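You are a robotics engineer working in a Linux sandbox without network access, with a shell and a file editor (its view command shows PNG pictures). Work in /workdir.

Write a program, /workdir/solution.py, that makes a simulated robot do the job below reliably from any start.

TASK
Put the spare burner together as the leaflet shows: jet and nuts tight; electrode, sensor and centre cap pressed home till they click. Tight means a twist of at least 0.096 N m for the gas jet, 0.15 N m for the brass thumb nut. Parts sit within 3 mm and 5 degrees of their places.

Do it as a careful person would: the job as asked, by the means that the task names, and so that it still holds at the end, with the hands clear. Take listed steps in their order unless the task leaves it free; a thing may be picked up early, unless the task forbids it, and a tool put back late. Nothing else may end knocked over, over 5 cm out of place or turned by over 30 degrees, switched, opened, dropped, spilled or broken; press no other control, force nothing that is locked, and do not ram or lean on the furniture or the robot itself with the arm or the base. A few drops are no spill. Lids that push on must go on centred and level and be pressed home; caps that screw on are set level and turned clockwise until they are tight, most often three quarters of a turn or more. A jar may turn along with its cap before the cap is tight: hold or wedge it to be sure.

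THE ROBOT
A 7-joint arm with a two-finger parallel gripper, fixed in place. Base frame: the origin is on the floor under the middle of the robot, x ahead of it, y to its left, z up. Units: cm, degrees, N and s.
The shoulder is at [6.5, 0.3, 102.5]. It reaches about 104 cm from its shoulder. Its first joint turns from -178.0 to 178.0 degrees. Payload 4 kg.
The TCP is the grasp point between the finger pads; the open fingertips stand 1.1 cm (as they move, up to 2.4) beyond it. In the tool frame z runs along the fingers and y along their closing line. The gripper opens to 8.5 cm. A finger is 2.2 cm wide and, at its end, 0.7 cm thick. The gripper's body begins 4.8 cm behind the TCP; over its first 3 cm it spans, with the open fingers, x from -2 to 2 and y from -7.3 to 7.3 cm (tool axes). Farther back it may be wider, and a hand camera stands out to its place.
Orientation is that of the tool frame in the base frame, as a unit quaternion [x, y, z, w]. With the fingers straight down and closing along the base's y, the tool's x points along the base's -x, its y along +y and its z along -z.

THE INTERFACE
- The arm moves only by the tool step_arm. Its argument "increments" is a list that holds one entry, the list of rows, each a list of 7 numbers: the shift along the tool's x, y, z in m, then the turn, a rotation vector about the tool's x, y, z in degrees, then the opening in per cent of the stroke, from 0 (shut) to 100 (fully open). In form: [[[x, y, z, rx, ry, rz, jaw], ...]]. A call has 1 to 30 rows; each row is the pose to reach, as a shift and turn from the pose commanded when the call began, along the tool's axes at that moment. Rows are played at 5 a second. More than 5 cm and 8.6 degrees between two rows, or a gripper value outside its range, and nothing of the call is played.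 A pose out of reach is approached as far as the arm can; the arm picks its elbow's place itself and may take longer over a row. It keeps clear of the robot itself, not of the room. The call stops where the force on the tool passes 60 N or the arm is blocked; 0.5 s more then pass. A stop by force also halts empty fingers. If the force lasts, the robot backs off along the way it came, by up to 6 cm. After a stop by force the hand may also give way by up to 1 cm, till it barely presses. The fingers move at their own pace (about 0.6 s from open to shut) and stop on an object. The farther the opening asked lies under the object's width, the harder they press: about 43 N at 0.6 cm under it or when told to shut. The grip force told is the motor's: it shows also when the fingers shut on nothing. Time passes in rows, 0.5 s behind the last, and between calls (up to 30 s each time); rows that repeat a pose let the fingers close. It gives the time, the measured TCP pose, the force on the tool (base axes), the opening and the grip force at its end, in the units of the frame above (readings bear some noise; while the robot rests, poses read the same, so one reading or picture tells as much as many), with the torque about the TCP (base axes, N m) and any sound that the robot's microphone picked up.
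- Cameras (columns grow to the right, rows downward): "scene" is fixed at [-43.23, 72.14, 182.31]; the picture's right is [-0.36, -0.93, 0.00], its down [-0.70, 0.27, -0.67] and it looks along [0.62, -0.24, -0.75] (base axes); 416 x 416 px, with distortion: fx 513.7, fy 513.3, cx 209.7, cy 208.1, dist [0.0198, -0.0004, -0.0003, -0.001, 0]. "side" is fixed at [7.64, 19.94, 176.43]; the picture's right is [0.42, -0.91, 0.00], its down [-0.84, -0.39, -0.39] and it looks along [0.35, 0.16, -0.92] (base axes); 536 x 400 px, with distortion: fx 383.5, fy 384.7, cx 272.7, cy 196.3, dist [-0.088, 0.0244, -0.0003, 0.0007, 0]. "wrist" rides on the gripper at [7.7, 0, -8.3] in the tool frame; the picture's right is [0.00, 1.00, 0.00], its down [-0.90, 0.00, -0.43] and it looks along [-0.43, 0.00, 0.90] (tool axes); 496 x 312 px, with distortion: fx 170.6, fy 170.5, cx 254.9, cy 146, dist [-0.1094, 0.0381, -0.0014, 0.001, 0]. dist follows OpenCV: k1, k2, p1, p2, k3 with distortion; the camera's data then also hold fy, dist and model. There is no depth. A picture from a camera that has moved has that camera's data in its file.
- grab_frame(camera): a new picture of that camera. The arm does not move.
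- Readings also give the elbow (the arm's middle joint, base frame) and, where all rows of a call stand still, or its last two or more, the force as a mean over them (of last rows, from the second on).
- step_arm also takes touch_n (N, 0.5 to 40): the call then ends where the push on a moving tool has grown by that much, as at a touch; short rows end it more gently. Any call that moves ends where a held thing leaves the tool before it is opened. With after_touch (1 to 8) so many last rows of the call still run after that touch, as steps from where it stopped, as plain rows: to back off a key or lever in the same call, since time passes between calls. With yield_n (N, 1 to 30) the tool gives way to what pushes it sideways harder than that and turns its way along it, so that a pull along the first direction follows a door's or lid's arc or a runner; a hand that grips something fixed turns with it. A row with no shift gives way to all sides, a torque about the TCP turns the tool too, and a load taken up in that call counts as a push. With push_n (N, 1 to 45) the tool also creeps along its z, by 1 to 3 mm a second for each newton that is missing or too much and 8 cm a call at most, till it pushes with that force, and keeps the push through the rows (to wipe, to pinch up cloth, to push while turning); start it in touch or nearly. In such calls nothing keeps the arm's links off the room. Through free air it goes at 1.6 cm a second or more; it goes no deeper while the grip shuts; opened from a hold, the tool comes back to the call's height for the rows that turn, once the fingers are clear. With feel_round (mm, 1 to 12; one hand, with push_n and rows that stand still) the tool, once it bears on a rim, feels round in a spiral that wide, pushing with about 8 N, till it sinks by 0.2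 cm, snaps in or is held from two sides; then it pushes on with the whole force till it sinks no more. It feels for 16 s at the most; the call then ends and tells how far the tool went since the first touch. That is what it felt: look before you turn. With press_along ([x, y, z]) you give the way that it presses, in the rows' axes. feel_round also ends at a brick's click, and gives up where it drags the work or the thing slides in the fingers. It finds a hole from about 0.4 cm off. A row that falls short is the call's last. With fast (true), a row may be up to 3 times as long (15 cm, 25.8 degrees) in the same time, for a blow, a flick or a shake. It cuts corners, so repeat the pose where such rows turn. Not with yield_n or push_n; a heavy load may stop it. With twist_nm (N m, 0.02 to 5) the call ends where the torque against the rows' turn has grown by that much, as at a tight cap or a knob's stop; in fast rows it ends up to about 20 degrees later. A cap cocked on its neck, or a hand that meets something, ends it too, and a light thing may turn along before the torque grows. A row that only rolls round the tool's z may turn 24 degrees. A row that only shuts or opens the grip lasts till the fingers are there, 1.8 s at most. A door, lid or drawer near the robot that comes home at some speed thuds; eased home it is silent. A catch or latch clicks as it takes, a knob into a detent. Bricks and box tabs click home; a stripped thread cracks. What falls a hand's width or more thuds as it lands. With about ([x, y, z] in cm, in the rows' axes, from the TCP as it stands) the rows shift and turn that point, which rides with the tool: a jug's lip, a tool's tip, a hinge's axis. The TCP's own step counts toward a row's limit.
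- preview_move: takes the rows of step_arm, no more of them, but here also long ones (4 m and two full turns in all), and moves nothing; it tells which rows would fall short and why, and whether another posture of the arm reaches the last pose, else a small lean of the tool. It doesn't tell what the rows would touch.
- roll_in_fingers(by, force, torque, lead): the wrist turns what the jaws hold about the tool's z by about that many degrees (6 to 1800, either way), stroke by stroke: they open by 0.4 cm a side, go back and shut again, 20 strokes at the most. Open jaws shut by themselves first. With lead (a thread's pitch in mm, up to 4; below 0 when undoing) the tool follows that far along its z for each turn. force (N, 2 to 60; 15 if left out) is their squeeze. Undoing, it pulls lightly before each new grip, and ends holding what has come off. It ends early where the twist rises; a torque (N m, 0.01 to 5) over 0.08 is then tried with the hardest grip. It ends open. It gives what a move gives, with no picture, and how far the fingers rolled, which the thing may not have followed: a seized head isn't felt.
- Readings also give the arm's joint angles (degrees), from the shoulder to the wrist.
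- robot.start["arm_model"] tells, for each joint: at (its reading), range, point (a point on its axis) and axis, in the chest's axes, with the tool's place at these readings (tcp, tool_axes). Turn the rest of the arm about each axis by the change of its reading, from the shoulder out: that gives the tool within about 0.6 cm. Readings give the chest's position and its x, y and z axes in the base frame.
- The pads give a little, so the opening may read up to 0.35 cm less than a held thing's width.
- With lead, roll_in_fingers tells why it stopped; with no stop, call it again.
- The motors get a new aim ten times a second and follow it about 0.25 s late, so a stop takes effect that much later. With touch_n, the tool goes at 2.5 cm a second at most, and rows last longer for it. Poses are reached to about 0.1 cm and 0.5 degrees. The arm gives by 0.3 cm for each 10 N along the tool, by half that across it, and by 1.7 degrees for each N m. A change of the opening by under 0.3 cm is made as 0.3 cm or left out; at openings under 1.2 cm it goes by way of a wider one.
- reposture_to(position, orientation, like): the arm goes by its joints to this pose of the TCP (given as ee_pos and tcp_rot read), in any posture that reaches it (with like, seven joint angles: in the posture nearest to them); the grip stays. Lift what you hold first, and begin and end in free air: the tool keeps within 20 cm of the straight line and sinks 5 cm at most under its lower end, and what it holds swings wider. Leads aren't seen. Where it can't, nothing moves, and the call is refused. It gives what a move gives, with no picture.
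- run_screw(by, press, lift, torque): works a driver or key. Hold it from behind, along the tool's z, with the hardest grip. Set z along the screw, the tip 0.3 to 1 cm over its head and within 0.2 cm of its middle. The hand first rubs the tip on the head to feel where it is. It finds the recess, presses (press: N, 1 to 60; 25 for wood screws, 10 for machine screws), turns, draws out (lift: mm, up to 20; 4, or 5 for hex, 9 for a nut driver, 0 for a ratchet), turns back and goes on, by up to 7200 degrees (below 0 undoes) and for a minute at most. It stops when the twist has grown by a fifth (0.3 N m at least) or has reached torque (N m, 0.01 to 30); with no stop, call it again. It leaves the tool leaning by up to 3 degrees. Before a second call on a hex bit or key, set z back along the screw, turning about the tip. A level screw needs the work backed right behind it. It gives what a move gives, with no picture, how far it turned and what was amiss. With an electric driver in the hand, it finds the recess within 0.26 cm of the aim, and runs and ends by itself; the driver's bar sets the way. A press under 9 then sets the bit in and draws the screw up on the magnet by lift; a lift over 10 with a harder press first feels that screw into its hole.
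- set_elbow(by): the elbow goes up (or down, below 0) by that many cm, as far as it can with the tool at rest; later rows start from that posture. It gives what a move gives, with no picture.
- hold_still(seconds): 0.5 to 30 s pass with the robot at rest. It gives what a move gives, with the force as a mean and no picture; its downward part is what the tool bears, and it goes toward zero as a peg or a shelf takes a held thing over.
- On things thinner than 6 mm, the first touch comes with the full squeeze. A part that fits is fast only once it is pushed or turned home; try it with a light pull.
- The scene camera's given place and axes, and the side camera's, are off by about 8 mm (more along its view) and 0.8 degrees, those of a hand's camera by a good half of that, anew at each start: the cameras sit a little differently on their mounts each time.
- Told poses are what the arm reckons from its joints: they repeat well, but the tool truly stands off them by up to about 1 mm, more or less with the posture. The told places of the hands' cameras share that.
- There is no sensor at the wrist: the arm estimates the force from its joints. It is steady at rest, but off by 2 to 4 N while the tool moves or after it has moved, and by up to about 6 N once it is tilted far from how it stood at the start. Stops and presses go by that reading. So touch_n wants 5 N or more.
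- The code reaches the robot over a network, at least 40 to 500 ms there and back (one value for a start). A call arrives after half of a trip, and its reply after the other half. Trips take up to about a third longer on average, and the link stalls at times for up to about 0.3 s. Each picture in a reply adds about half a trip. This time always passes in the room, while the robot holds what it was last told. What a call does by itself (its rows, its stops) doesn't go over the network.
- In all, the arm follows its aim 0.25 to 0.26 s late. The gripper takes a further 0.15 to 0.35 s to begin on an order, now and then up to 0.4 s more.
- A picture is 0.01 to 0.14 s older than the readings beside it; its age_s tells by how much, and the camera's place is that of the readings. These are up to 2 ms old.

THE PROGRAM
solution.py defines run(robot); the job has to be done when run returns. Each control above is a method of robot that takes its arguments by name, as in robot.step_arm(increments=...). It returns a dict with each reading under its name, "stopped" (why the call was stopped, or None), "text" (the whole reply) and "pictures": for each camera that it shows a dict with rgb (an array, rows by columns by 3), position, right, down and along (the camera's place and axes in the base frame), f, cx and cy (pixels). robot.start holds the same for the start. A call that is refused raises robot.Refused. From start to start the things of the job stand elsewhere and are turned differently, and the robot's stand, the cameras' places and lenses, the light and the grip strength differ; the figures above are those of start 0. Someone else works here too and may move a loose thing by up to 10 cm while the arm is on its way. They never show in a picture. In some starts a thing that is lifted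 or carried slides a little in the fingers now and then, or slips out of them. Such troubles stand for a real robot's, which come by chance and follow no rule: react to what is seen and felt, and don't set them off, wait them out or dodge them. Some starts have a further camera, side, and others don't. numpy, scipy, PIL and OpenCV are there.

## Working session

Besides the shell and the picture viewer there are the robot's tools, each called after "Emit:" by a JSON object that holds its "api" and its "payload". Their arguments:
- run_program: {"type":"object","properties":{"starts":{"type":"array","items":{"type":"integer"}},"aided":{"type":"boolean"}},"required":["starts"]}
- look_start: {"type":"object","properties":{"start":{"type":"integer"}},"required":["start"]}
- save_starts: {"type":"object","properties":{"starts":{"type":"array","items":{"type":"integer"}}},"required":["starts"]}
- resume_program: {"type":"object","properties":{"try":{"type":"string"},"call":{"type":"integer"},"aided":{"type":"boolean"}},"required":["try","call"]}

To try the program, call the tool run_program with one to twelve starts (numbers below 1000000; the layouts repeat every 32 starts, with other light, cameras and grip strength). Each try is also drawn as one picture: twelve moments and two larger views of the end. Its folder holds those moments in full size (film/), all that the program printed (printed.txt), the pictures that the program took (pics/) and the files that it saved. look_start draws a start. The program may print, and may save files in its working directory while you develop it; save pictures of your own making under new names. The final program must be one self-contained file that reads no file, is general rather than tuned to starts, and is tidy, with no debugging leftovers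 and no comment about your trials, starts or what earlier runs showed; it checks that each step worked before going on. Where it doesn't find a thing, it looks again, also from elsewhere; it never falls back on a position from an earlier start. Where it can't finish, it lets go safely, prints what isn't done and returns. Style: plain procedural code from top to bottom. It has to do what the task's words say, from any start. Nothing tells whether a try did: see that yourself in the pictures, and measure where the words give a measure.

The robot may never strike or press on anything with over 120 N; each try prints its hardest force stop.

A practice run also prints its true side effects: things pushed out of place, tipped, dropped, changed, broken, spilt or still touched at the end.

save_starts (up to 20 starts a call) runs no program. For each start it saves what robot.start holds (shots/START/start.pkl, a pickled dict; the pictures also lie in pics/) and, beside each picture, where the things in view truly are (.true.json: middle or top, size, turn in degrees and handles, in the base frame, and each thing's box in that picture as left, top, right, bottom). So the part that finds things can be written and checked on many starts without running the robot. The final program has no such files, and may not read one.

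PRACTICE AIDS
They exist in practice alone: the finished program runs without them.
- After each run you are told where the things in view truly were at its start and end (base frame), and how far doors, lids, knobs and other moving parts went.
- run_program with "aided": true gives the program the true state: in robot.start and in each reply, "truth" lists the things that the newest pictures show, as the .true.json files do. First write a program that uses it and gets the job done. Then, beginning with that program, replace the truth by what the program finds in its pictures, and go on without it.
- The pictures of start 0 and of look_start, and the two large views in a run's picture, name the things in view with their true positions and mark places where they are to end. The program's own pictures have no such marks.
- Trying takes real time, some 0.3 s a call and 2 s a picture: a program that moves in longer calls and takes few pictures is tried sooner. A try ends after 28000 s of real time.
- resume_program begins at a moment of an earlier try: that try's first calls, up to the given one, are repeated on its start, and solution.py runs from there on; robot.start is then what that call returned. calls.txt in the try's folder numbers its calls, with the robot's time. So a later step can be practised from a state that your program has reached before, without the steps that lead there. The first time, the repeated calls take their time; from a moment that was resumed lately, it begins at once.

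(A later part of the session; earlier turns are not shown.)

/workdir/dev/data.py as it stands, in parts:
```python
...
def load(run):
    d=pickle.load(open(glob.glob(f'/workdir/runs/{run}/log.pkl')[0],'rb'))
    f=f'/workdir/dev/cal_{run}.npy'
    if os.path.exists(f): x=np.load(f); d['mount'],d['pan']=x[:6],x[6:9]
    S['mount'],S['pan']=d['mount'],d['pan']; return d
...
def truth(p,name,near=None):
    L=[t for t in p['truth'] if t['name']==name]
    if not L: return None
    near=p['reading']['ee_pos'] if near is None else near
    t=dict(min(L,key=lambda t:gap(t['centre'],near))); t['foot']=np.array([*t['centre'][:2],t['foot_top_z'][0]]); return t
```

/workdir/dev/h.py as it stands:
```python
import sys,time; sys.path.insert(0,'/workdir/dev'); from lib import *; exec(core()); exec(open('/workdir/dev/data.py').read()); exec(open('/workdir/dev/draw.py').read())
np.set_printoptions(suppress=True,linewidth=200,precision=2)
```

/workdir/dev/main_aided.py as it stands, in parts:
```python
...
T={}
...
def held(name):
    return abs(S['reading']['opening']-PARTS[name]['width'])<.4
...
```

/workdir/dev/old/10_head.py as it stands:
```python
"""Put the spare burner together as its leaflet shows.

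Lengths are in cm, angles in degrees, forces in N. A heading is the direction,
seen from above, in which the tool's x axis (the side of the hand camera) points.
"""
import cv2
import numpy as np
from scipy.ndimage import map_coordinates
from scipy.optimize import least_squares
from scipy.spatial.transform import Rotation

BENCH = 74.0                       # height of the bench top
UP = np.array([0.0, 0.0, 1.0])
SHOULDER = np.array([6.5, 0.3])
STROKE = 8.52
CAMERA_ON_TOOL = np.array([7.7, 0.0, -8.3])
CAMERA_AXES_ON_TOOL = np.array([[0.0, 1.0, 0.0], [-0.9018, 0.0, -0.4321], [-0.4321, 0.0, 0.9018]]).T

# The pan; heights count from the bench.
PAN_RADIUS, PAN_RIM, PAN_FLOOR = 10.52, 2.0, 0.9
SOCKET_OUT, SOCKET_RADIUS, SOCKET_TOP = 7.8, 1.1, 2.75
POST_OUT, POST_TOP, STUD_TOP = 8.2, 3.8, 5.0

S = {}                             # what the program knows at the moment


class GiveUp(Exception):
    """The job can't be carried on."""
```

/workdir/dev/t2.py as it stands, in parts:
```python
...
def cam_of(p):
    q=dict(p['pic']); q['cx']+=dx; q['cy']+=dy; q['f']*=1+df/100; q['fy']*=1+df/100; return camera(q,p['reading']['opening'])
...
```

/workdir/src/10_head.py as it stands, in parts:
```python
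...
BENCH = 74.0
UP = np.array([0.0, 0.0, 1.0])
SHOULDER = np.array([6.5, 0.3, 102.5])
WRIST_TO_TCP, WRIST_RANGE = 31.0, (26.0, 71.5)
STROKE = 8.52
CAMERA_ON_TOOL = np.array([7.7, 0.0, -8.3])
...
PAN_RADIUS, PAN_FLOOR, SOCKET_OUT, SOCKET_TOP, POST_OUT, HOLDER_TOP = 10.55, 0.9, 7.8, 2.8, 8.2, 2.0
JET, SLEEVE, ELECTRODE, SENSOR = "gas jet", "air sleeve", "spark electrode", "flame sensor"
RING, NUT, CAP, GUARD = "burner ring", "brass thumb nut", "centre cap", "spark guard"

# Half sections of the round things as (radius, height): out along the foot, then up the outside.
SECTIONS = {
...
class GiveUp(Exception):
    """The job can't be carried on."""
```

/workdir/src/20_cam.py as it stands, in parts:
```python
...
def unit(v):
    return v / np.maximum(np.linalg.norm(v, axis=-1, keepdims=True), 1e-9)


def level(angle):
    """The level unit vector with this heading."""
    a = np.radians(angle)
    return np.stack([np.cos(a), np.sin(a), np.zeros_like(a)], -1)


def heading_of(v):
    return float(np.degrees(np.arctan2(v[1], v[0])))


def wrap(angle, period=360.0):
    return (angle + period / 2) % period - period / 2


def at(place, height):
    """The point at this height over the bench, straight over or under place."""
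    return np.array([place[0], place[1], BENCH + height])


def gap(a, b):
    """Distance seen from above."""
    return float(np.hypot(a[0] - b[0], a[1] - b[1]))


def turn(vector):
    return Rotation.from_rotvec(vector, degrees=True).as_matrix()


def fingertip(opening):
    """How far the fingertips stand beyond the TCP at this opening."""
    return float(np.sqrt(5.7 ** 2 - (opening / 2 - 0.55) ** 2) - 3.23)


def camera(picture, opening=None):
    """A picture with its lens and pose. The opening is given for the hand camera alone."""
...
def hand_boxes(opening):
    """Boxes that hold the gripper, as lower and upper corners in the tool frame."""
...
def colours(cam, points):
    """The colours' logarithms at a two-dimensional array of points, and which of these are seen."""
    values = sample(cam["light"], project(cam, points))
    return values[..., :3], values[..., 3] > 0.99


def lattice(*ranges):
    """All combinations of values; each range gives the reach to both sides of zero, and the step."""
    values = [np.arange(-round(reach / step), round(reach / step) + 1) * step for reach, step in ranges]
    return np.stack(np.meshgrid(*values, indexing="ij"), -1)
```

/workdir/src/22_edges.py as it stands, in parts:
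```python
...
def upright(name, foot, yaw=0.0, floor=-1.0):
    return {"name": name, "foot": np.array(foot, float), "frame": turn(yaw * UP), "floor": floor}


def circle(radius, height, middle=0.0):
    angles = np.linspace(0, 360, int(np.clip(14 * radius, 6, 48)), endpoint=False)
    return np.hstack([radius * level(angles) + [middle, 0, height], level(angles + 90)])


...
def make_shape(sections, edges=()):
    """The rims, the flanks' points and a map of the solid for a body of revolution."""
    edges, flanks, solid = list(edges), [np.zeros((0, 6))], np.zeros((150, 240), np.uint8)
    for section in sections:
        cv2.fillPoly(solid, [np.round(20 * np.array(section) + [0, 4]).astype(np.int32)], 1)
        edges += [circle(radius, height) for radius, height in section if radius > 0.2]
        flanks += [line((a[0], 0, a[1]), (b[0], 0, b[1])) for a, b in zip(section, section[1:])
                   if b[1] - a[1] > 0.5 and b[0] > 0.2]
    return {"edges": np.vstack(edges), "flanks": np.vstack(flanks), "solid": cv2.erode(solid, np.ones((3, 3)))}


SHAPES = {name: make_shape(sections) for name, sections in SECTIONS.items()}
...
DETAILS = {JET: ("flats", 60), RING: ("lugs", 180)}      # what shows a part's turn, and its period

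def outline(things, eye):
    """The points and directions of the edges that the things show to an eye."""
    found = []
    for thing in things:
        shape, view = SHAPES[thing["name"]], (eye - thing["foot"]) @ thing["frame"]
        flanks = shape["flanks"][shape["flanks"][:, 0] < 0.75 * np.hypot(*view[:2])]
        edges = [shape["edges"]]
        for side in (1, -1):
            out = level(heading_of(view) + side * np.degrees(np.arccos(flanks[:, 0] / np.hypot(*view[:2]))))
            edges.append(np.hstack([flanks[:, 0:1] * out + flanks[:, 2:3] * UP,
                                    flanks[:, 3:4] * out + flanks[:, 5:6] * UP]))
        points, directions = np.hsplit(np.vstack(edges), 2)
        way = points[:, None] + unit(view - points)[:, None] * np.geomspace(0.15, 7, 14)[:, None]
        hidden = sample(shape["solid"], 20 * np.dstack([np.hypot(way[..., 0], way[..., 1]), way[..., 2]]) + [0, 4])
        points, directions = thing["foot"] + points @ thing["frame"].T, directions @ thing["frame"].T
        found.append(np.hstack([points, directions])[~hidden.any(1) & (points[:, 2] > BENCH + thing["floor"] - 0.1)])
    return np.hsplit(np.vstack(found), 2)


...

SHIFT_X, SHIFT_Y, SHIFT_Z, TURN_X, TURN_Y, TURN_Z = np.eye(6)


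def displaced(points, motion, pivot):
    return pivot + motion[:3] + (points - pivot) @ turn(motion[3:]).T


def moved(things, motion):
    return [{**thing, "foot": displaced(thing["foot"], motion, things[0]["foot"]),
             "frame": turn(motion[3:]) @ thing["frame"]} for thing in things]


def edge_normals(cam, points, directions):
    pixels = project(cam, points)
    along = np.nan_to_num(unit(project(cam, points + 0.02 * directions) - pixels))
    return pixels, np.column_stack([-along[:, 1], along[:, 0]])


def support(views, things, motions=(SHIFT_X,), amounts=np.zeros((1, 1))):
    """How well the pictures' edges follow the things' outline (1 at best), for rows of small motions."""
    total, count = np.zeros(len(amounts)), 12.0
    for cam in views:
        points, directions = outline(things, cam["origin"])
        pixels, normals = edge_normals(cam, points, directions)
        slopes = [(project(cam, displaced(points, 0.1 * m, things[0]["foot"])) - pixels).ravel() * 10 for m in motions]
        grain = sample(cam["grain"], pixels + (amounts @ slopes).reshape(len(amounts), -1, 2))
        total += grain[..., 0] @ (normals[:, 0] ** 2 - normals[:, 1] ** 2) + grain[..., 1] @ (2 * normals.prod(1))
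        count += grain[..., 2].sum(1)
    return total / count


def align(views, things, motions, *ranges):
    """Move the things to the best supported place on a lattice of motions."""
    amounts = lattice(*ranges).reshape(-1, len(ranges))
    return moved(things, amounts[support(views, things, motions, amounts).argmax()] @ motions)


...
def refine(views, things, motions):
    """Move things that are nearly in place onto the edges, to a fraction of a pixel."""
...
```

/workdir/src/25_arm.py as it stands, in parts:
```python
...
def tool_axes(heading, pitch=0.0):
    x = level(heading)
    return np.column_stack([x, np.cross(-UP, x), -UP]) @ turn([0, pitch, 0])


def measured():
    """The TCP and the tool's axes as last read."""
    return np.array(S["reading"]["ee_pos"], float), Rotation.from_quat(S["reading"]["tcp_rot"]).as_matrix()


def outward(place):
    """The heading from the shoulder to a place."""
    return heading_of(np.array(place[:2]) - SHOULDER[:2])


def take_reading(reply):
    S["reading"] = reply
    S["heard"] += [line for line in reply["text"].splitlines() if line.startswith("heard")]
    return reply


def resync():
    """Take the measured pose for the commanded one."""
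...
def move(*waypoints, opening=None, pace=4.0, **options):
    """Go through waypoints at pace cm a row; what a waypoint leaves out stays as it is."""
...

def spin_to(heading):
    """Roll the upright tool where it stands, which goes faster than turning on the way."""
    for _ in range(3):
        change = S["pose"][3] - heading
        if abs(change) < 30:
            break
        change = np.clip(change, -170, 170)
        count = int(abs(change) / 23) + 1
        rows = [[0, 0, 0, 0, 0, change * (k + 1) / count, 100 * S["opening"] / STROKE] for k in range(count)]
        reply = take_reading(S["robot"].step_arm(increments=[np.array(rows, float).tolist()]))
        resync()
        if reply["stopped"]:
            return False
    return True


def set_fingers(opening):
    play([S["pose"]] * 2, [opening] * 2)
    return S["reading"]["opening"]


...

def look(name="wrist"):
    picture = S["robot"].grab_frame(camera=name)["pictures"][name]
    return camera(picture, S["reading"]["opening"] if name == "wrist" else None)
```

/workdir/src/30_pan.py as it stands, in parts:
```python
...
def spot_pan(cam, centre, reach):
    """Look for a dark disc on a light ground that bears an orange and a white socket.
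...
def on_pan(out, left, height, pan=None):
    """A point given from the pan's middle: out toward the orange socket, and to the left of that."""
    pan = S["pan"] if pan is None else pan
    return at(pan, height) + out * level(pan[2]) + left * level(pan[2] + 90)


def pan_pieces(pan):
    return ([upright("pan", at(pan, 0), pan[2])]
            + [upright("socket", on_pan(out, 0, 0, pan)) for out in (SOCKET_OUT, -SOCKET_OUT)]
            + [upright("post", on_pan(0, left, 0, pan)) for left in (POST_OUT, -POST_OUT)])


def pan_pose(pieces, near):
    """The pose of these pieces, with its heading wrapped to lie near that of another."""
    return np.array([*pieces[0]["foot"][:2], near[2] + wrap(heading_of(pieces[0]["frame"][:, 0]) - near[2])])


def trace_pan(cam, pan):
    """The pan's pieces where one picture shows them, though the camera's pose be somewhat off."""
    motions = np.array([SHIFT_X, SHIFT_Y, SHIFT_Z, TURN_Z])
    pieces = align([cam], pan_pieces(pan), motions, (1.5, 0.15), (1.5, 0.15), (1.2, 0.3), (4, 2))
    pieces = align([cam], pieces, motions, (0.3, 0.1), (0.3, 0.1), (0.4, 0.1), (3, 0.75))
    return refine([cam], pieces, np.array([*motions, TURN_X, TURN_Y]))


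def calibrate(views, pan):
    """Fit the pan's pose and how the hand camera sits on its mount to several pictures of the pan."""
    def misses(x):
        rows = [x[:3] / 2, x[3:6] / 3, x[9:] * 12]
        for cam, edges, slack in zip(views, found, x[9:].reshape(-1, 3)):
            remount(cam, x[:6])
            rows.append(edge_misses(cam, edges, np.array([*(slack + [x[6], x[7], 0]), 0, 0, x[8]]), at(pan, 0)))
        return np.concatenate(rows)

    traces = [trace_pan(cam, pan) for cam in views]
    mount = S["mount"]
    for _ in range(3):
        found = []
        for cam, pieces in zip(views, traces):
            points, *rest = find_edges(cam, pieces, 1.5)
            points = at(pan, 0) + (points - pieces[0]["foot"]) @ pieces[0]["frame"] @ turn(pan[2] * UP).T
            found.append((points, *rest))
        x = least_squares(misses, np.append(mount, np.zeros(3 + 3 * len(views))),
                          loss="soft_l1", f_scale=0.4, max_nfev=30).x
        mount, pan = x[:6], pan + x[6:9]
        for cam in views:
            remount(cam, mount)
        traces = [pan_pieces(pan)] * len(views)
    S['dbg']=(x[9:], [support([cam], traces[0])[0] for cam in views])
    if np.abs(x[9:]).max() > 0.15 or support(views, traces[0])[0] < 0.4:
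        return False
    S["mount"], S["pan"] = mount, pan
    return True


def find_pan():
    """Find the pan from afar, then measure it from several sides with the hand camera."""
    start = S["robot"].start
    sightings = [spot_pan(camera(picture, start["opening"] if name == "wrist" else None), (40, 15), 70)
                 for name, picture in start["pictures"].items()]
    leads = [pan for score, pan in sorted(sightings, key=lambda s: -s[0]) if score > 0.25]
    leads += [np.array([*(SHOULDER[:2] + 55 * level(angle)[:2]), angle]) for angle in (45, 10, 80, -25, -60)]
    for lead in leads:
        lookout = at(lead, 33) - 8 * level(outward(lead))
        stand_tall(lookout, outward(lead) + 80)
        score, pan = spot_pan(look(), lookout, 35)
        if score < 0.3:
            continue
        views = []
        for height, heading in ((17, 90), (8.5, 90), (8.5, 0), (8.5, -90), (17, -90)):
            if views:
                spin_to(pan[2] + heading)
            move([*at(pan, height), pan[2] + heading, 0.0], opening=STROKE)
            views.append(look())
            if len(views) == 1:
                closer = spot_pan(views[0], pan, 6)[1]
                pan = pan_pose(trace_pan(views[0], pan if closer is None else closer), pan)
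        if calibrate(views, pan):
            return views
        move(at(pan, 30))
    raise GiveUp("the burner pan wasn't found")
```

```bash
cd /workdir; python3 - <<'E'
s=open('src/10_head.py').read()
s=s.replace('''WRIST_TO_TCP, WRIST_RANGE = 31.0, (26.0, 71.5)
''','''UPPER_ARM, FOREARM, WRIST_TO_TCP = 42.1, 31.4, 31.0
''')
s=s.replace('''
S = {} ''','''
# width: between the fingers. grip: the fingertips' height over the foot. entry, meet, seat: the foot's
# height where it strikes when it is off centre, where it comes to rest when it is on, and when it is home.
# lead, torque: for screwing. shoulder: where a push fit can be pressed from above.
PARTS = {
    JET: dict(width=2.15, grip=0.2, entry=2.4, meet=1.98, seat=1.5, lead=1.5, torque=0.2),
    SLEEVE: dict(width=3.75, grip=1.2, entry=1.5, meet=0.92, seat=0.92),
    ELECTRODE: dict(width=1.3, grip=1.85, entry=2.8, meet=1.62, seat=1.55, shoulder=4.0),
    SENSOR: dict(width=1.3, grip=1.85, entry=2.8, meet=1.62, seat=1.55, shoulder=3.1),
    RING: dict(width=3.6, grip=1.5, entry=5.0, meet=3.76, seat=3.76),
    NUT: dict(width=2.4, grip=1.1, entry=5.0, meet=4.74, seat=4.1, lead=1.0, torque=0.28),
    CAP: dict(width=4.8, grip=0.25, entry=6.85, meet=6.38, seat=6.2, shoulder=1.4),
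    GUARD: dict(width=2.9, grip=4.5, entry=2.8, meet=0.9, seat=0.9),
}

# For each part a ring on it (radius, height), and the bounds of the colour seen there. A colour is the
# logarithm of red over green, of green over blue, and of the brightness, all against the pan's floor.
BRASS = ([-0.05, 0.45, -0.7], [0.35, 1.5, 1.5])
COLOURS = {
    JET: (0.6, 0.9, BRASS), NUT: (0.75, 1.5, BRASS), RING: (0.4, 2.8, BRASS),
    SLEEVE: (1.2, 1.5, ([-0.25, -0.25, -0.6], [0.35, 0.4, 1.2])),
    GUARD: (0.8, 4.0, ([-0.25, -0.25, -0.4], [0.25, 0.3, 1.5])),
    CAP: (1.5, 1.0, ([-0.2, -0.2, -0.7], [0.15, 0.15, 0.4])),
    ELECTRODE: (0.2, 2.7, ([-0.2, -0.15, 0.55], [0.2, 0.2, 2.0])),
    SENSOR: (0.3, 2.2, ([0.4, 0.3, -0.8], [1.1, 1.2, 0.6])),
}

# The leaflet's steps: a part and its place, out toward the orange socket and to the left of that.
STEPS = [(JET, 0, 0), (SLEEVE, 0, 0), (ELECTRODE, -SOCKET_OUT, 0), (SENSOR, SOCKET_OUT, 0), (RING, 0, 0),
         (NUT, 0, POST_OUT), (NUT, 0, -POST_OUT), (CAP, 0, 0), (GUARD, -SOCKET_OUT, 0)]

S = {} ''')
open('src/10_head.py','w').write(s)

s=open('src/22_edges.py').read()
s=s.replace('''    return {"edges": np.vstack(edges), "flanks": np.vstack(flanks), "solid": cv2.erode(solid, np.ones((3, 3)))}
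''','''    edges, flanks = np.vstack(edges), np.vstack(flanks)
    skin = np.vstack([edges] + [circle(radius, height) for radius, _, height in flanks[::2, :3]])[:, :3]
    return {"edges": edges, "flanks": flanks, "solid": cv2.erode(solid, np.ones((3, 3))), "skin": skin,
            "radius": skin[:, 0].max(), "height": max([0] + [h for section in sections for _, h in section])}
''')
s=s.replace('''def outline(things, eye):''','''def middle_of(thing):
    return thing["foot"] + thing["frame"][:, 2] * SHAPES[thing["name"]]["height"] / 2


def skin_of(thing):
    """Points all over a thing."""
    names = [thing["name"]] + ["lugs"] * (thing["name"] == RING)
    return thing["foot"] + np.vstack([SHAPES[name]["skin"] for name in names]) @ thing["frame"].T


def outline(things, eye):''')
s=s.replace('''def edge_normals(''','''def with_details(thing):
    return [thing] + [{**thing, "name": DETAILS[name][0]} for name in DETAILS if name == thing["name"]]


def edge_normals(''')
s=s.replace("SHIFT_X, SHIFT_Y, SHIFT_Z, TURN_X, TURN_Y, TURN_Z = np.eye(6)\n","SHIFT_X, SHIFT_Y, SHIFT_Z, TURN_X, TURN_Y, TURN_Z = np.eye(6)\nSLIDE = np.array([SHIFT_X, SHIFT_Y])\nSLIDE_AND_TURN = np.array([SHIFT_X, SHIFT_Y, TURN_Z])\n")
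s=s.replace('''        points, directions = outline(things, cam["origin"])
        pixels, normals = edge_normals(cam, points, directions)
        slopes''','''        points, directions = outline(things, cam["origin"])
        if len(points) == 0:
            continue
        pixels, normals = edge_normals(cam, points, directions)
        slopes''')
open('src/22_edges.py','w').write(s)

s=open('src/25_arm.py').read()
a=s.index('def spin_to('); b=s.index('def set_fingers(')
s=s[:a]+'''def descend(goal, pace=0.5):
    """Go down to a pose, but stop at a touch; True if nothing was in the way."""
    for _ in range(3):
        before = S["pose"][2]
        if move(goal, pace=pace, touch_n=7):
            return True
        if before - S["pose"][2] < 0.25:
            break
    return False


def nudge(shift):
    """Shift the commanded pose, wherever the tool is being held."""
    origin, axes = S["aim"]
    row = np.array([*(shift @ axes / 100), 0, 0, 0, 100 * S["opening"] / STROKE])
    take_reading(S["robot"].step_arm(increments=[[row.tolist()]]))
    S["aim"], S["pose"] = (origin + shift, axes), S["pose"] + [*shift, 0, 0]


def carried(spot):
    """Where a point that rides with the tool is."""
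    tcp, axes = measured()
    return tcp + axes @ spot


def sink(spot, goal, force):
    """Lower a point of the tool along the plumb line through goal, in small corrected steps.

    It ends at goal, at a snap, or where it pushes with that force; then the push is taken off.
    """
    snaps, drift = S["snaps"], np.zeros(3)
    for _ in range(45):
        before = carried(spot)
        if before[2] <= goal[2] or S["snaps"] > snaps:
            break
        aside = np.clip(drift + 0.7 * (goal - before) * [1, 1, 0], -0.25, 0.25) - drift
        drift += aside
        nudge(aside - 0.14 * UP)
        excess = S["reading"]["ft_force"][2] - S["idle force"] - force
        if excess > 4 or (excess > 0 and before[2] - carried(spot)[2] < 0.06):
            break
    reached, strain = carried(spot), measured()[0][2] - S["pose"][2]
    if strain > 0.2:
        nudge((strain - 0.1) * UP)
    return reached


'''+s[b:]
s=s.replace('''    S["heard"] += [line for line in reply["text"].splitlines() if line.startswith("heard")]
''','''    S["snaps"] += any(line.startswith("heard") and ("snap" in line or "click" in line)
                      for line in reply["text"].splitlines())
''')
s=s.replace('''def look(name="wrist"):
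    picture = S["robot"].grab_frame(camera=name)["pictures"][name]
    return camera(picture, S["reading"]["opening"] if name == "wrist" else None)
''','''def raise_elbow():
    """Turns swing the elbow aside, and the arm's small errors change with it; so set it upright again."""
    if abs(S["reading"]["joint angles"][2]) > 15:
        try:
            take_reading(S["robot"].set_elbow(by=30))
            resync()
        except S["robot"].Refused:
            pass


def travel(goal, opening=None, height=11.0):
    """Go up to a height, across, and down to a pose. On the way across the tool doesn't lean far."""
    here, top = S["pose"], max(BENCH + height, goal[2])
    legs = [[*here[:2], max(top, here[2])]] * bool(here[2] < top - 0.3)
    if abs(here[4]) > 25 and (gap(here, goal) > 2 or abs(here[3] - goal[3]) > 5):
        legs.append([*here[:2], max(top, here[2]), here[3], np.clip(here[4], -10, 25)])
    if abs(goal[4]) > 25 and (gap(here, goal) > 2 or abs(here[3] - goal[3]) > 5):
        legs.append([*goal[:2], top, goal[3], np.clip(goal[4], -10, 25)])
    if legs:
        move(*legs, pace=3.0)
    move([*goal[:2], top, *goal[3:]], opening=opening, pace=3.0)
    raise_elbow()
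    return move(goal, pace=2.0)


def look():
    return camera(S["robot"].grab_frame(camera="wrist")["pictures"]["wrist"], S["reading"]["opening"])


def reachable(pose):
    """Whether the arm, elbow up, gets to this pose with some room left in its joints."""
    fingers = tool_axes(*pose[3:])[:, 2]
    wrist = pose[:3] - WRIST_TO_TCP * fingers
    span = np.linalg.norm(wrist - SHOULDER)
    if not 25.5 < span < UPPER_ARM + FOREARM - 1.5 or abs(pose[3] - outward(wrist)) > 145:
        return False
    dip = np.arccos((span ** 2 + FOREARM ** 2 - UPPER_ARM ** 2) / (2 * span * FOREARM))
    slope = np.arcsin((wrist[2] - SHOULDER[2]) / span) - dip
    return (np.cos(slope) * level(outward(wrist)) + np.sin(slope) * UP) @ fingers > np.cos(np.radians(110))


def within_reach(place, heading):
    """The upright pose nearest to this place that the arm gets to."""
    for step in sorted(range(-20, 21), key=abs):
        pose = np.array([*(place + step * level(outward(place))), heading, 0.0])
        pose[3] = outward(pose) + np.clip(heading - outward(pose), -140, 140)
        if reachable(pose):
            break
    return pose
''')
open('src/25_arm.py','w').write(s)

s=open('src/30_pan.py').read()
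s=s.replace("    S['dbg']=(x[9:], [support([cam], traces[0])[0] for cam in views])\n","")
s=s.replace('''            if views:
                spin_to(pan[2] + heading)
            move([*at(pan, height), pan[2] + heading, 0.0], opening=STROKE)
''','''            travel(within_reach(at(pan, height), pan[2] + heading), STROKE, height)
''').replace("(17, 90), (8.5, 90), (8.5, 0), (8.5, -90), (17, -90)","(17, 90), (9, 90), (9, 0), (9, -90), (17, -90)")
s=s.replace('''            continue
        views = []''','''            continue
        pan[2] = outward(pan) + wrap(pan[2] - outward(pan))
        views = []''')
s=s.replace('''        if calibrate(views, pan):
            return views
''','''        if calibrate(views, pan):
            floor = [colours(cam, at(S["pan"], PAN_FLOOR) + circle(5, 0)[None, :, :3]) for cam in views]
            S["grey"] = np.median(np.vstack([light[seen] for light, seen in floor]), 0)
            return
''')
s+='''

def fitted_parts():
    return [seated(step, PARTS[step[0]]["seat"]) for step in S["done"]]


def seated(step, height):
    """A step's part on its place, with its foot at this height."""
    name, out, left = step
    return upright(name, on_pan(out, left, height), S["pan"][2] + 90, SOCKET_TOP if name in PROBES else height)


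def pan_has_moved(cam):
    """Check the pan against a new picture, and take over its new pose if it has been shifted."""
    for pan in (S["pan"], None):
        if pan is None:
            pan = spot_pan(cam, S["pan"], 12)[1]
            if pan is None:
                break
            pan = pan_pose(trace_pan(cam, pan), S["pan"])
        pieces = align([cam], pan_pieces(pan), SLIDE_AND_TURN, (0.8, 0.1), (0.8, 0.1), (3, 0.5))
        pieces = refine([cam], pieces, SLIDE_AND_TURN)
        if support([cam], pieces)[0] > 0.35:
            pan = pan_pose(pieces, S["pan"])
            if gap(pan, S["pan"]) < 0.2 and abs(pan[2] - S["pan"][2]) < 1.5:
                break
            S["pan"] = pan
            return True
    return False
'''
open('src/30_pan.py','w').write(s)
s=open('src/10_head.py').read().replace('''"spark guard"
''','''"spark guard"
PROBES = (ELECTRODE, SENSOR)
''',1); open('src/10_head.py','w').write(s)
E
cat > src/40_parts.py <<'E'


# ---------------------------------------------------------------- finding the parts

def likeness(views, thing):
    """How well a place in the pictures looks like the thing, by edges and colour; 1 at best."""
    radius, height, (low, high) = COLOURS[thing["name"]]
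    ring = thing["foot"] + circle(radius, height)[:, :3] @ thing["frame"].T
    light = np.vstack([light[seen] for light, seen in (colours(cam, ring[None]) for cam in views)])
    if len(light) == 0:
        return 0.0
    red, green, blue = np.median(light, 0) - S["grey"]
    colour = np.array([red - green, green - blue, (red + green + blue) / 3])
    off = np.linalg.norm(colour - np.clip(colour, low, high))
    return float(support(views, [thing])[0] * np.exp(-(off / 0.25) ** 2))


def standing(name):
    """The part as it is laid out, over the origin."""
    return [upright(name, at((0, 0), 0.6), floor=HOLDER_TOP) if name in PROBES else upright(name, at((0, 0), 0))]


def fallen(name):
    """The other ways in which the part may rest over the origin: on its side or on its head."""
    shape, ways = SHAPES[name], []
    if name != RING:
        for angle in np.arange(0.0, 360.0, 15.0 if shape["height"] > 3 else 30.0):
            foot = at(-level(angle) * shape["height"] / 2, shape["radius"])
            ways.append({**upright(name, foot), "frame": turn(angle * UP) @ turn([0, 90, 0])})
    if name in (NUT, CAP, GUARD):
        ways.append({**upright(name, at((0, 0), shape["height"])), "frame": turn([180, 0, 0])})
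    return ways


def scan(views, ways, tiles):
    """The likeliest sightings of a part that rests in one of these ways on one of these 4 cm tiles."""
    amounts, found = lattice((2, 0.25), (2, 0.25)).reshape(-1, 2), []
    for tile in tiles:
        near = [cam for cam in sorted(views, key=lambda cam: gap(cam["origin"], tile))
                if colours(cam, tile[None, None] + UP)[1].all()][:4]
        for way in ways if len(near) > 1 else []:
            things = moved([way], np.append(tile - BENCH * UP, np.zeros(3)))
            scores = support(near, things, SLIDE, amounts)
            found.append((scores.max(), moved(things, amounts[scores.argmax()] @ SLIDE), near))
    sightings = []
    for _, things, near in sorted(found, key=lambda f: -f[0])[:10 + len(ways)]:
        thing = align(near, things, SLIDE, (0.24, 0.08), (0.24, 0.08))[0]
        if all(gap(middle_of(thing), place) > 1 for name, place in S["false leads"] if name == thing["name"]):
            sightings.append({**thing, "score": likeness(near, thing)})
    return sightings


def sort_out(sightings, wanted):
    """Keep the best sightings that don't overlap, as many of each part as are wanted."""
    kept = []
    for thing in sorted(sightings, key=lambda t: -t["score"]):
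        room = all(gap(middle_of(thing), middle_of(other)) + 0.4
                   > SHAPES[thing["name"]]["radius"] + SHAPES[other["name"]]["radius"] for other in kept)
        names = [other["name"] for other in kept]
        if thing["score"] > 0.25 and room and names.count(thing["name"]) < wanted.count(thing["name"]):
            kept.append(thing)
    return kept


def survey(thorough=False):
    """Look over the bench from two sides and list the parts that are still loose.

    A thorough survey also takes close views of the pan, and seeks the next part there and fallen over.
    """
    shift = (0, 4, -4)[S["surveys"] % 3]
    S["surveys"] += 1
    stations = [(-10 + shift, left + shift, 18, -90) for left in (-16, -2, 12, 26)]
    stations += [(shift / 2, left + shift, 18, 90) for left in (22, 8, -6, -20)]
    stations += [(-4, -8, 11, 90), (0, 3, 11, 90), (-5, 0, 11, 0), (-13, 0, 11, 0)] * thorough
    views = []
    for out, left, height, heading in stations:
        travel(within_reach(on_pan(out, left, height), S["pan"][2] + heading), STROKE, height)
        views.append(look())
    pan_has_moved(min(views, key=lambda cam: gap(cam["origin"], S["pan"])))

    places = lattice((36, 4), (40, 4)).reshape(-1, 2)
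    bench = [on_pan(out, left, 0) for out, left in places
             if np.hypot(out, left) > 9 and -33 < out < (29 if left < -2 else 17)]
    wanted = [step[0] for step in STEPS if step not in S["done"]]
    sightings = [thing for name in dict.fromkeys(wanted) for thing in scan(views, standing(name), bench)]
    if thorough:
        name = wanted[0]
        pan = [on_pan(out, left, PAN_FLOOR) for out, left in places if np.hypot(out, left) < 12]
        inside = scan(views, fallen(name) + standing(name) * (name not in PROBES), pan)
        sightings += scan(views, fallen(name), bench)
        sightings += [thing for thing in inside if gap(middle_of(thing), S["pan"]) < PAN_RADIUS - 1
                      and all(gap(middle_of(thing), piece["foot"]) > 1.2 for piece in pan_pieces(S["pan"]))]
    S["loose"] = sort_out(sightings, wanted)

    probes = [thing["foot"] for thing in S["loose"] if thing["floor"] == HOLDER_TOP]
    if len(probes) == 2 and gap(*probes) < 7:
        along = unit(probes[1] - probes[0])
        S["clutter"] = list(at(np.mean(probes, 0), HOLDER_TOP)
                            + lattice((5.5, 1.1), (2.2, 1.1)).reshape(-1, 2) @ [along, np.cross(UP, along)])


def measure(cam, thing):
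    """The thing's exact place and turn, from a picture taken straight above it."""
    name, axis = thing["name"], thing["frame"][:, 2]
    if abs(axis[2]) < 0.5:
        middle = middle_of(thing)
        ways = [{**thing, "foot": displaced(thing["foot"], angle * TURN_Z, middle),
                 "frame": turn(angle * UP) @ thing["frame"]} for angle in np.arange(0.0, 360.0, 6.0)]
        things = max((align([cam], [way], SLIDE, (1.2, 0.1), (1.2, 0.1)) for way in ways),
                     key=lambda things: support([cam], things)[0])
        return refine([cam], things, SLIDE_AND_TURN)[0]
    things = refine([cam], align([cam], [thing], SLIDE, (1.2, 0.08), (1.2, 0.08)), SLIDE)
    if name not in DETAILS:
        return things[0]
    period = DETAILS[name][1]
    things = max((moved(with_details(things[0]), angle * TURN_Z) for angle in np.arange(0, period, 1.0)),
                 key=lambda things: support([cam], things[1:])[0])
    return refine([cam], things, SLIDE_AND_TURN)[0]
E
cat > src/50_grip.py <<'E'


# ---------------------------------------------------------------- choosing poses for the hand

def obstacles(leave_out=None):
    """Points on everything that the hand has to keep clear of."""
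    things = pan_pieces(S["pan"]) + fitted_parts() + [thing for thing in S["loose"] if thing is not leave_out]
    leaflet = [on_pan(13 + height / 2, left, height) for height in range(0, 28, 2) for left in range(-6, 43, 2)]
    column = [at(SHOULDER, height) + point for height in range(0, 30, 3) for point in circle(8, 0)[::2, :3]]
    return np.vstack([skin_of(thing) for thing in things] + leaflet + column + S["clutter"])


def crowding(pose, opening, points):
    """How hemmed in the hand is at this pose: 0 with room all round, over 10 where it would strike."""
    boxes = np.vstack([hand_boxes(opening), [[[2, -4, -12], [10, 4, -6.3]], [[-4.6, -4.6, -36], [4.6, 4.6, -12]]]])
    local = (points[np.linalg.norm(points - pose[:3], axis=1) < 38] - pose[:3]) @ tool_axes(*pose[3:])
    local = local[np.abs(local[:, :2]).max(1) < 12, None]
    room = np.linalg.norm(np.maximum(np.maximum(boxes[:, 0] - local, local - boxes[:, 1]), 0), axis=2).min(1)
    return float((np.maximum(1.5 - room, 0) ** 2).sum() / 40 + 10 * (room < 0.12).any())


def best_pose(options, opening, points):
    """The best of some (pose, cost) options that the arm reaches, also when lifted; with its cost."""
    best = (None, np.inf)
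    for pose, cost in options:
        pose = np.array([*pose[:3], outward(pose) + wrap(pose[3] - outward(pose)), pose[4]])
        cost += abs(pose[3] - outward(pose) - 30) / 600 + abs(pose[3] - S["pose"][3]) / 600
        if cost < best[1] and reachable(pose) and reachable(np.array([*at(pose, 13), *pose[3:]])):
            cost += crowding(pose, opening, points)
            best = min(best, (pose, cost), key=lambda option: option[1])
    return best


def grip_pose(thing, heading, pitch, grip, width):
    """The pose at which the pads' ends lie on the part, grip cm from its base."""
    base, axis = thing["foot"], thing["frame"][:, 2]
    if axis[2] < -0.5:
        base, axis = base + axis * SHAPES[thing["name"]]["height"], -axis
    axes, tip = tool_axes(heading, pitch), fingertip(width)
    tcp = base + (grip + 0.5) * axis - axes @ [-0.4 * np.clip(pitch / 20, -1, 1), 0, tip - 0.5]
    lowest = base[2] + grip if axis[2] > 0.5 else base[2] - SHAPES[thing["name"]]["radius"] + 0.15
    tcp[2] = max(tcp[2], lowest - tip * axes[2, 2] + 1.1 * abs(axes[2, 0]))
    return np.array([*tcp, heading, pitch])


def choose_grip(thing, grip=None, width=None):
    """A pose from which to take hold of a part: upright if that reaches, and so that a fallen part can be righted."""
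    name, (across, _, axis) = thing["name"], thing["frame"].T
    grip, width = (PARTS[name]["grip"], PARTS[name]["width"]) if grip is None else (grip, width)
    headings = heading_of(across) + 90 + np.arange(0, 360, 60 if name == JET else 15)
    if axis[2] > 0.5:
        ways = [(heading, pitch, abs(pitch) / 8) for pitch in (0, 10, 20, -10, 30, -20, 40) for heading in headings]
        if name == RING:
            ways = [(h, pitch, cost + abs(wrap(h - headings[0], 180)) / 150) for h, pitch, cost in ways]
    elif axis[2] < -0.5:
        ways = [(heading, -30, 0) for heading in headings]
    else:
        along = heading_of(axis)
        ways = [(along, -30, 0), (along + 180, 60, 1)]
        ways += [(along + back, pitch, 5 + pitch / 30) for back in (0, 180) for pitch in (0, 20)]
    options = [(grip_pose(thing, heading, pitch, grip, width), cost) for heading, pitch, cost in ways]
    return best_pose(options, width + 1.5, obstacles(thing))[0]


def pose_over(place, heading):
    """A pose that puts the hand camera straight over a place."""
    options = []
    for pitch in (0, 10, 20, 30):
        for change in (0, 30, -30, 60, -60, 90, -90):
            eye = tool_axes(heading + change, pitch) @ CAMERA_ON_TOOL
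            options.append(([*at(place - eye, 11), heading + change, pitch], pitch / 20 + abs(change) / 40))
    return best_pose(options, 5, obstacles())[0]


def hover_over(thing, pose):
    """A grip's pose, raised till the fingertips are clear of the thing."""
    axes = tool_axes(*pose[3:])
    tips = pose[2] + 2.45 * axes[2, 2] - 1.1 * abs(axes[2, 0])
    return pose + [0, 0, max(skin_of(thing)[:, 2].max() + 1.0 - tips, 1.0), 0, 0]


# ---------------------------------------------------------------- picking up and carrying

def holding():
    return S["held"] is not None and abs(S["reading"]["opening"] - PARTS[S["held"]["name"]]["width"]) < 0.45


def held_part():
    """The held part, in the room."""
    tcp, axes = measured()
    return {**S["held"], "foot": tcp + axes @ S["held"]["foot"], "frame": axes @ S["held"]["frame"]}


def close_on(thing, pose):
    """Go down round a part from over it, and grip it; True if the fingers found it there."""
    opening = S["opening"]
    if descend(pose):
        set_fingers(0)
        tcp, axes = measured()
        S["held"] = {**thing, "foot": (thing["foot"] - tcp) @ axes * [1, 0, 1], "frame": axes.T @ thing["frame"],
                     "floor": -1.0}
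        if holding():
            return True
        S["held"] = None
        set_fingers(opening)
    else:
        S["clutter"] += [carried([0, side * (opening / 2 + 0.35), fingertip(opening)]) for side in (1, -1)]
    move(hover_over(thing, S["pose"]), pace=1.5)
    return False


def pick_up(thing):
    """Measure a part from close by, look once more just before the grip, and take hold of it."""
    name, pose = thing["name"], choose_grip(thing)
    lookout = None if pose is None else pose_over(middle_of(thing), pose[3])
    if lookout is None:
        S["false leads"].append((name, middle_of(thing)))
        return False
    travel(lookout, min(PARTS[name]["width"] + 1.5, STROKE))
    above = look()
    thing.update(measure(above, thing))
    if likeness([above], thing) < 0.3:
        S["false leads"].append((name, middle_of(thing)))
        return False
    pose = choose_grip(thing)
    if pose is None or not travel(hover_over(thing, pose)):
        return False
    beside = look()
    if likeness([beside], align([beside], [thing], SLIDE, (0.2, 0.05), (0.2, 0.05))[0]) < 0.27:
        return False
    turns = name in DETAILS or abs(thing["frame"][2, 2]) < 0.5
    thing.update(refine([above, beside], with_details(thing), SLIDE_AND_TURN if turns else SLIDE)[0])
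    pose = grip_pose(thing, *pose[3:], PARTS[name]["grip"], PARTS[name]["width"])
    return close_on(thing, pose)


def held_tilt():
    """The tool's pitch at which the held part stands upright."""
    axis = S["held"]["frame"][:, 2]
    return float(np.degrees(np.arctan2(axis[0], -axis[2])))


def pose_for(foot, heading, pitch):
    """The pose that puts the held part's foot there."""
    return np.array([*(foot - tool_axes(heading, pitch) @ S["held"]["foot"]), heading, pitch])


def hang(pitch):
    """How far the held part or the fingers reach under the TCP at this pitch."""
    tip = fingertip(PARTS[S["held"]["name"]]["width"])
    return float(-(np.vstack([skin_of(S["held"]), [1.1, 0, tip], [-1.1, 0, tip]]) @ tool_axes(0, pitch)[2]).min())


def carry_over(pose):
    """Lift the held part clear of everything and bring it over a pose; True if it is still held."""
    things = pan_pieces(S["pan"]) + fitted_parts() + S["loose"]
    clear = max(skin_of(thing)[:, 2].max() for thing in things) - BENCH + 1.3
    height = clear + max(hang(pitch) for pitch in np.linspace(S["pose"][4], pose[4], 5))
    for _ in range(2):
        if S["pose"][2] < BENCH + height - 2.5:
            move(S["pose"][:3] + 2 * UP, pace=1.0)
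        if holding() and travel(np.array([*at(pose, height), *pose[3:]]), height=height):
            break
    return holding()


def note_slide(cam):
    """Correct the hold if the picture shows that the part has slid down between the fingers."""
    things = with_details(held_part())
    amounts = np.arange(-0.2, 1.5, 0.05)[:, None]
    scores = support([cam], things, [-SHIFT_Z], amounts)
    if scores.max() > max(scores[:9].max() + 0.1, 0.35):
        S["held"]["foot"] = S["held"]["foot"] - amounts[scores.argmax(), 0] * measured()[1][2]


def let_go():
    """Open the fingers and rise clear of the part that they held."""
    thing, S["held"] = held_part(), None
    set_fingers(min(PARTS[thing["name"]]["width"] + 1.5, STROKE))
    move(hover_over(thing, S["pose"]), pace=1.0)
    return thing


def set_down():
    """Put the held part on a free spot of the bench: upright if it can be, or else on its side."""
    name, tilt = S["held"]["name"], held_tilt()
    pitch = tilt if -36 < tilt < 66 and name not in PROBES else wrap(tilt - 90, 180)
    pitch = 60.0 if not -36 < pitch < 66 else pitch
    points, options = obstacles(), []
    for angle in range(70, 291, 20):
        for radius in (5.5, 9):
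            spot = on_pan(0, 0, 0) + (PAN_RADIUS + radius + 4 * (name == RING)) * level(S["pan"][2] + angle)
            room = np.hypot(*(points - spot)[:, :2].T).min() - (9 if name == RING else 3)
            if (spot - on_pan(0, 0, 0)) @ level(S["pan"][2]) > -17:
                for side in (90, -90, 60, -60):
                    foot = pose_for(spot, outward(spot) + side, pitch)
                    options.append(([*at(foot, hang(pitch)), *foot[3:]], max(3 - room, 0) + gap(spot, S["pose"]) / 30))
    pose = best_pose(options, PARTS[name]["width"] + 1.5, points)[0]
    if pose is None:
        pose = np.array([*at(S["pose"], hang(S["pose"][4])), *S["pose"][3:]])
    if carry_over(pose):
        descend(pose + [0, 0, 1.5, 0, 0], pace=1.0)
        descend(pose - [0, 0, 0.05, 0, 0], pace=0.2)
    let_go()
E
cat > src/60_fit.py <<'E'


# ---------------------------------------------------------------- fitting the parts

HOPS = np.vstack([[0, 0, 0], 0.12 * level(np.array([0.0, 180, 120, 300, 240, 60])),
                  0.26 * level(np.array([0.0, 180, 90, 270, 45, 225, 135, 315]))])


def choose_placing(step):
    """The pose at which the held part stands upright on its place, and what it costs."""
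    name, pitch = step[0], held_tilt()
    if not -36 < pitch < 66:
        return None, np.inf
    pitch = pitch if abs(pitch) > 1.5 else 0.0
    headings = S["pan"][2] + np.arange(0, 360, 15)
    if name == RING:
        lugs = heading_of(tool_axes(0, pitch) @ S["held"]["frame"][:, 0])
        headings = S["pan"][2] + np.array([90, -90]) - lugs
    foot = on_pan(*step[1:], max(PARTS[name]["meet"], PARTS[name]["entry"] - 0.7) if abs(pitch) > 25
                  else PARTS[name]["meet"])
    return best_pose([(pose_for(foot, heading, pitch), 0) for heading in headings],
                     PARTS[name]["width"] + 1.5, obstacles())


def feel_into_place(step, pose):
    """Lower the held part onto its place. Where it strikes a rim, try again a little to the side."""
    part, spot = PARTS[step[0]], S["held"]["foot"]
    depth = part["entry"] - part["meet"]
    enough = max(part["meet"] + 0.15, part["entry"] - 0.55) if abs(pose[4]) > 25 else part["meet"] + 0.15
    S["idle force"] = S["reading"]["ft_force"][2]
    descend(pose_for(on_pan(*step[1:], part["entry"] + 0.45), *pose[3:]), pace=0.4)
    start, stops = max(carried(spot)[2] - BENCH, part["entry"] + 0.45), []
    for k in range(len(HOPS) + 1):
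        if k == len(HOPS) and max(stops) - min(stops) < 0.6 * depth:
            break
        # If all the hops ended too high, the part hangs lower than was thought and the deepest one was right.
        hop = HOPS[k if k < len(HOPS) else np.argmin(stops)]
        if k > 0:
            start = max(start, stops[-1] + 0.35)
            nudge((BENCH + start - carried(spot)[2]) * UP)
            move(pose_for(on_pan(*step[1:], start) + hop, *pose[3:]))
        reached = sink(spot, on_pan(*step[1:], max(part["entry"] - 0.5, enough - 0.4)) + hop, 5)
        if reached[2] - BENCH < part["entry"] - 0.45:
            reached = sink(spot, at(reached, enough - 0.15), 6)
        stops.append(reached[2] - BENCH)
        if not holding():
            break
        if stops[-1] < enough or (k == len(HOPS) and stops[-1] < min(stops) + 0.1):
            S["held"]["foot"] = spot - max(stops[-1] - enough, 0) * measured()[1][2]
            return True
    return False


def regrip(step):
    """Let go of a part that stands on its place, and take it again with the hand as upright as can be."""
    across = let_go()["frame"][:, 0]
    thing = {**seated(step, PARTS[step[0]]["meet"]), "frame": turn(heading_of(across) * UP)}
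    pose = choose_grip(thing)
    return pose is not None and travel(hover_over(thing, pose)) and close_on(thing, pose)


def screw_tight(step):
    """Turn the held part clockwise till the twist has risen to its torque."""
    part, turned, tight = PARTS[step[0]], 0.0, False
    if abs(S["pose"][4]) > 1.5 and not regrip(step):
        return False
    for _ in range(6):
        reply = take_reading(S["robot"].roll_in_fingers(by=1800, force=15, torque=part["torque"], lead=part["lead"]))
        resync()
        S["opening"] = reply["opening"]
        tight = "rose to the torque" in reply["text"]
        if tight or reply["stopped"] or abs(reply["opening"] - part["width"] - 1) > 0.6:
            break
    return tight


def press_home(step, snaps):
    """Push the held part till it snaps in: in the grip at first, and if it slides there, from above."""
    part = PARTS[step[0]]
    if abs(S["pose"][4]) <= 25 and S["snaps"] == snaps:
        spot = S["held"]["foot"]
        sink(spot, at(carried(spot), part["seat"] - 0.3), 24)
    thing = seated(step, part["meet"])
    for _ in range(2):
        if S["snaps"] > snaps:
            break
        if S["held"] is not None:
            let_go()
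        pose = choose_grip(thing, part["shoulder"] + 0.25, 0.4)
        if pose is None or not travel(hover_over(thing, pose), 2.0, 0):
            break
        descend(pose)
        set_fingers(0)
        S["idle force"] = S["reading"]["ft_force"][2]
        sink(np.zeros(3), measured()[0] - 1.2 * UP, 32)
        set_fingers(2.0)
        move(hover_over(thing, pose), pace=1.0)
    return S["snaps"] > snaps


def height_seen(step):
    """Look at a step's place from over it; how far over its seat the part is, or None if it isn't there."""
    things = with_details(seated(step, PARTS[step[0]]["seat"]))[:1 + (step[0] == RING)]
    cam = look()
    thing = align([cam], things, np.eye(3, 6), (0.12, 0.06), (0.12, 0.06), (1.3, 0.05))[0]
    return thing["foot"][2] - things[0]["foot"][2] if likeness([cam], thing) > 0.22 else None


def put_on(step):
    """Carry the held part to its place and set it on; if that fails, it ends on the bench."""
    for _ in range(3):
        pose, cost = choose_placing(step)
        if cost > 10 or not carry_over(pose):
            break
        cam = look()
        note_slide(cam)
        if not pan_has_moved(cam):
            if feel_into_place(step, pose):
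                return True
            break
    if holding():
        set_down()
    S["held"] = None
    return False


def carry_out(step):
    """Do one step of the leaflet, fetching the part anew whenever it isn't where it should be."""
    name, lost = step[0], False
    for _ in range(8):
        found = [thing for thing in S["loose"] if thing["name"] == name]
        if lost or not found:
            survey(thorough=lost)
            found = [thing for thing in S["loose"] if thing["name"] == name]
        if not found:
            S["false leads"], lost = S["false leads"] * (not lost), True
            continue
        taken = pick_up(found[0])
        S["loose"] = [thing for thing in S["loose"] if thing is not found[0]]
        lost, snaps = taken, S["snaps"]
        if not taken:
            S["loose"] = [thing for thing in S["loose"] if thing["name"] != name]
        if not taken or not put_on(step):
            continue
        fast = True
        if "lead" in PARTS[name]:
            fast = screw_tight(step)
        elif "shoulder" in PARTS[name]:
            fast = press_home(step, snaps)
        if S["held"] is not None:
            let_go()
        over = height_seen(step)
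        if over is None and not (fast and "seat" in PARTS[name] and ("lead" in PARTS[name] or "shoulder" in PARTS[name])):
            continue
        if not fast or abs(over or 0) > 0.35:
            raise GiveUp(f"the {name} is on its place but didn't go home")
        S["done"].append(step)
        return
    raise GiveUp(f"the {name} couldn't be fetched and fitted")
E
cat > src/90_run.py <<'E'


def run(robot):
    S.update(robot=robot, reading=robot.start, opening=STROKE, mount=np.zeros(6), snaps=0, held=None,
             done=[], loose=[], clutter=[], surveys=0)
    S["false leads"] = []
    resync()
    try:
        find_pan()
        for step in STEPS:
            carry_out(step)
        print("The burner is put together.")
    except (GiveUp, robot.Refused) as reason:
        print(f"Stopped: {reason}.")
        print("Not done:", ", ".join(step[0] for step in STEPS if step not in S["done"]))
        if holding():
            set_down()
    move([*S["pose"][:2], max(S["pose"][2], BENCH + 12)], pace=2.0)
    move(within_reach(at(S["pose"], 25), S["pose"][3]))
E
cat > dev/wrap.py <<'E'

import pickle as _pk, builtins as _b, time as _t, sys as _sys, traceback as _tb
_LOG=open('log.txt','w'); _PICS=[]; np.set_printoptions(suppress=True,precision=2,linewidth=200)
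def print(*a): _b.print(*a,file=_LOG,flush=True)
def _who(): return '<'.join([f.name for f in _tb.extract_stack() if f.name not in('call','_w','play','move','look','nudge','_who','run','carry_out','<module>','run_path','_run_module_code','_run_code','_run_module_as_main')][::-1][:3])
def _short(v):
    if isinstance(v,dict) and 'foot' in v: return f"{v['name']}@{v['foot']} ax{v['frame'][:,2]} yaw{heading_of(v['frame'][:,0]):.1f}"+(f" s{v['score']:.2f}" if 'score' in v else '')
    if isinstance(v,dict): return 'cam'
    if isinstance(v,(list,tuple)): return '['+', '.join(_short(a) for a in v)+']'
    if isinstance(v,float): return f'{v:.2f}'
    return str(v)
def _trace(name,args=True,extra=None):
    f=globals()[name]
    def _w(*a,**k):
        if name=='carry_out': print('==',a[0])
        r=f(*a,**k)
        if name!='likeness' or len(a[0])==1: print('>>',name,_short(a) if args else '','->',_short(r),extra() if extra else '')
        return r
    globals()[name]=_w
def _true(name,near):
    L=[t for t in getattr(S['robot'],'now',[]) if t['name']==name]
    if not L: return ''
    t=min(L,key=lambda t:gap(t['centre'],near)); return f"TRUE {t['centre']} yaw {t['yaw']} tilt {t['tilt']}"
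for _n in ('carry_out','choose_placing','feel_into_place','screw_tight','press_home','regrip','set_down','carry_over','close_on'): _trace(_n,False)
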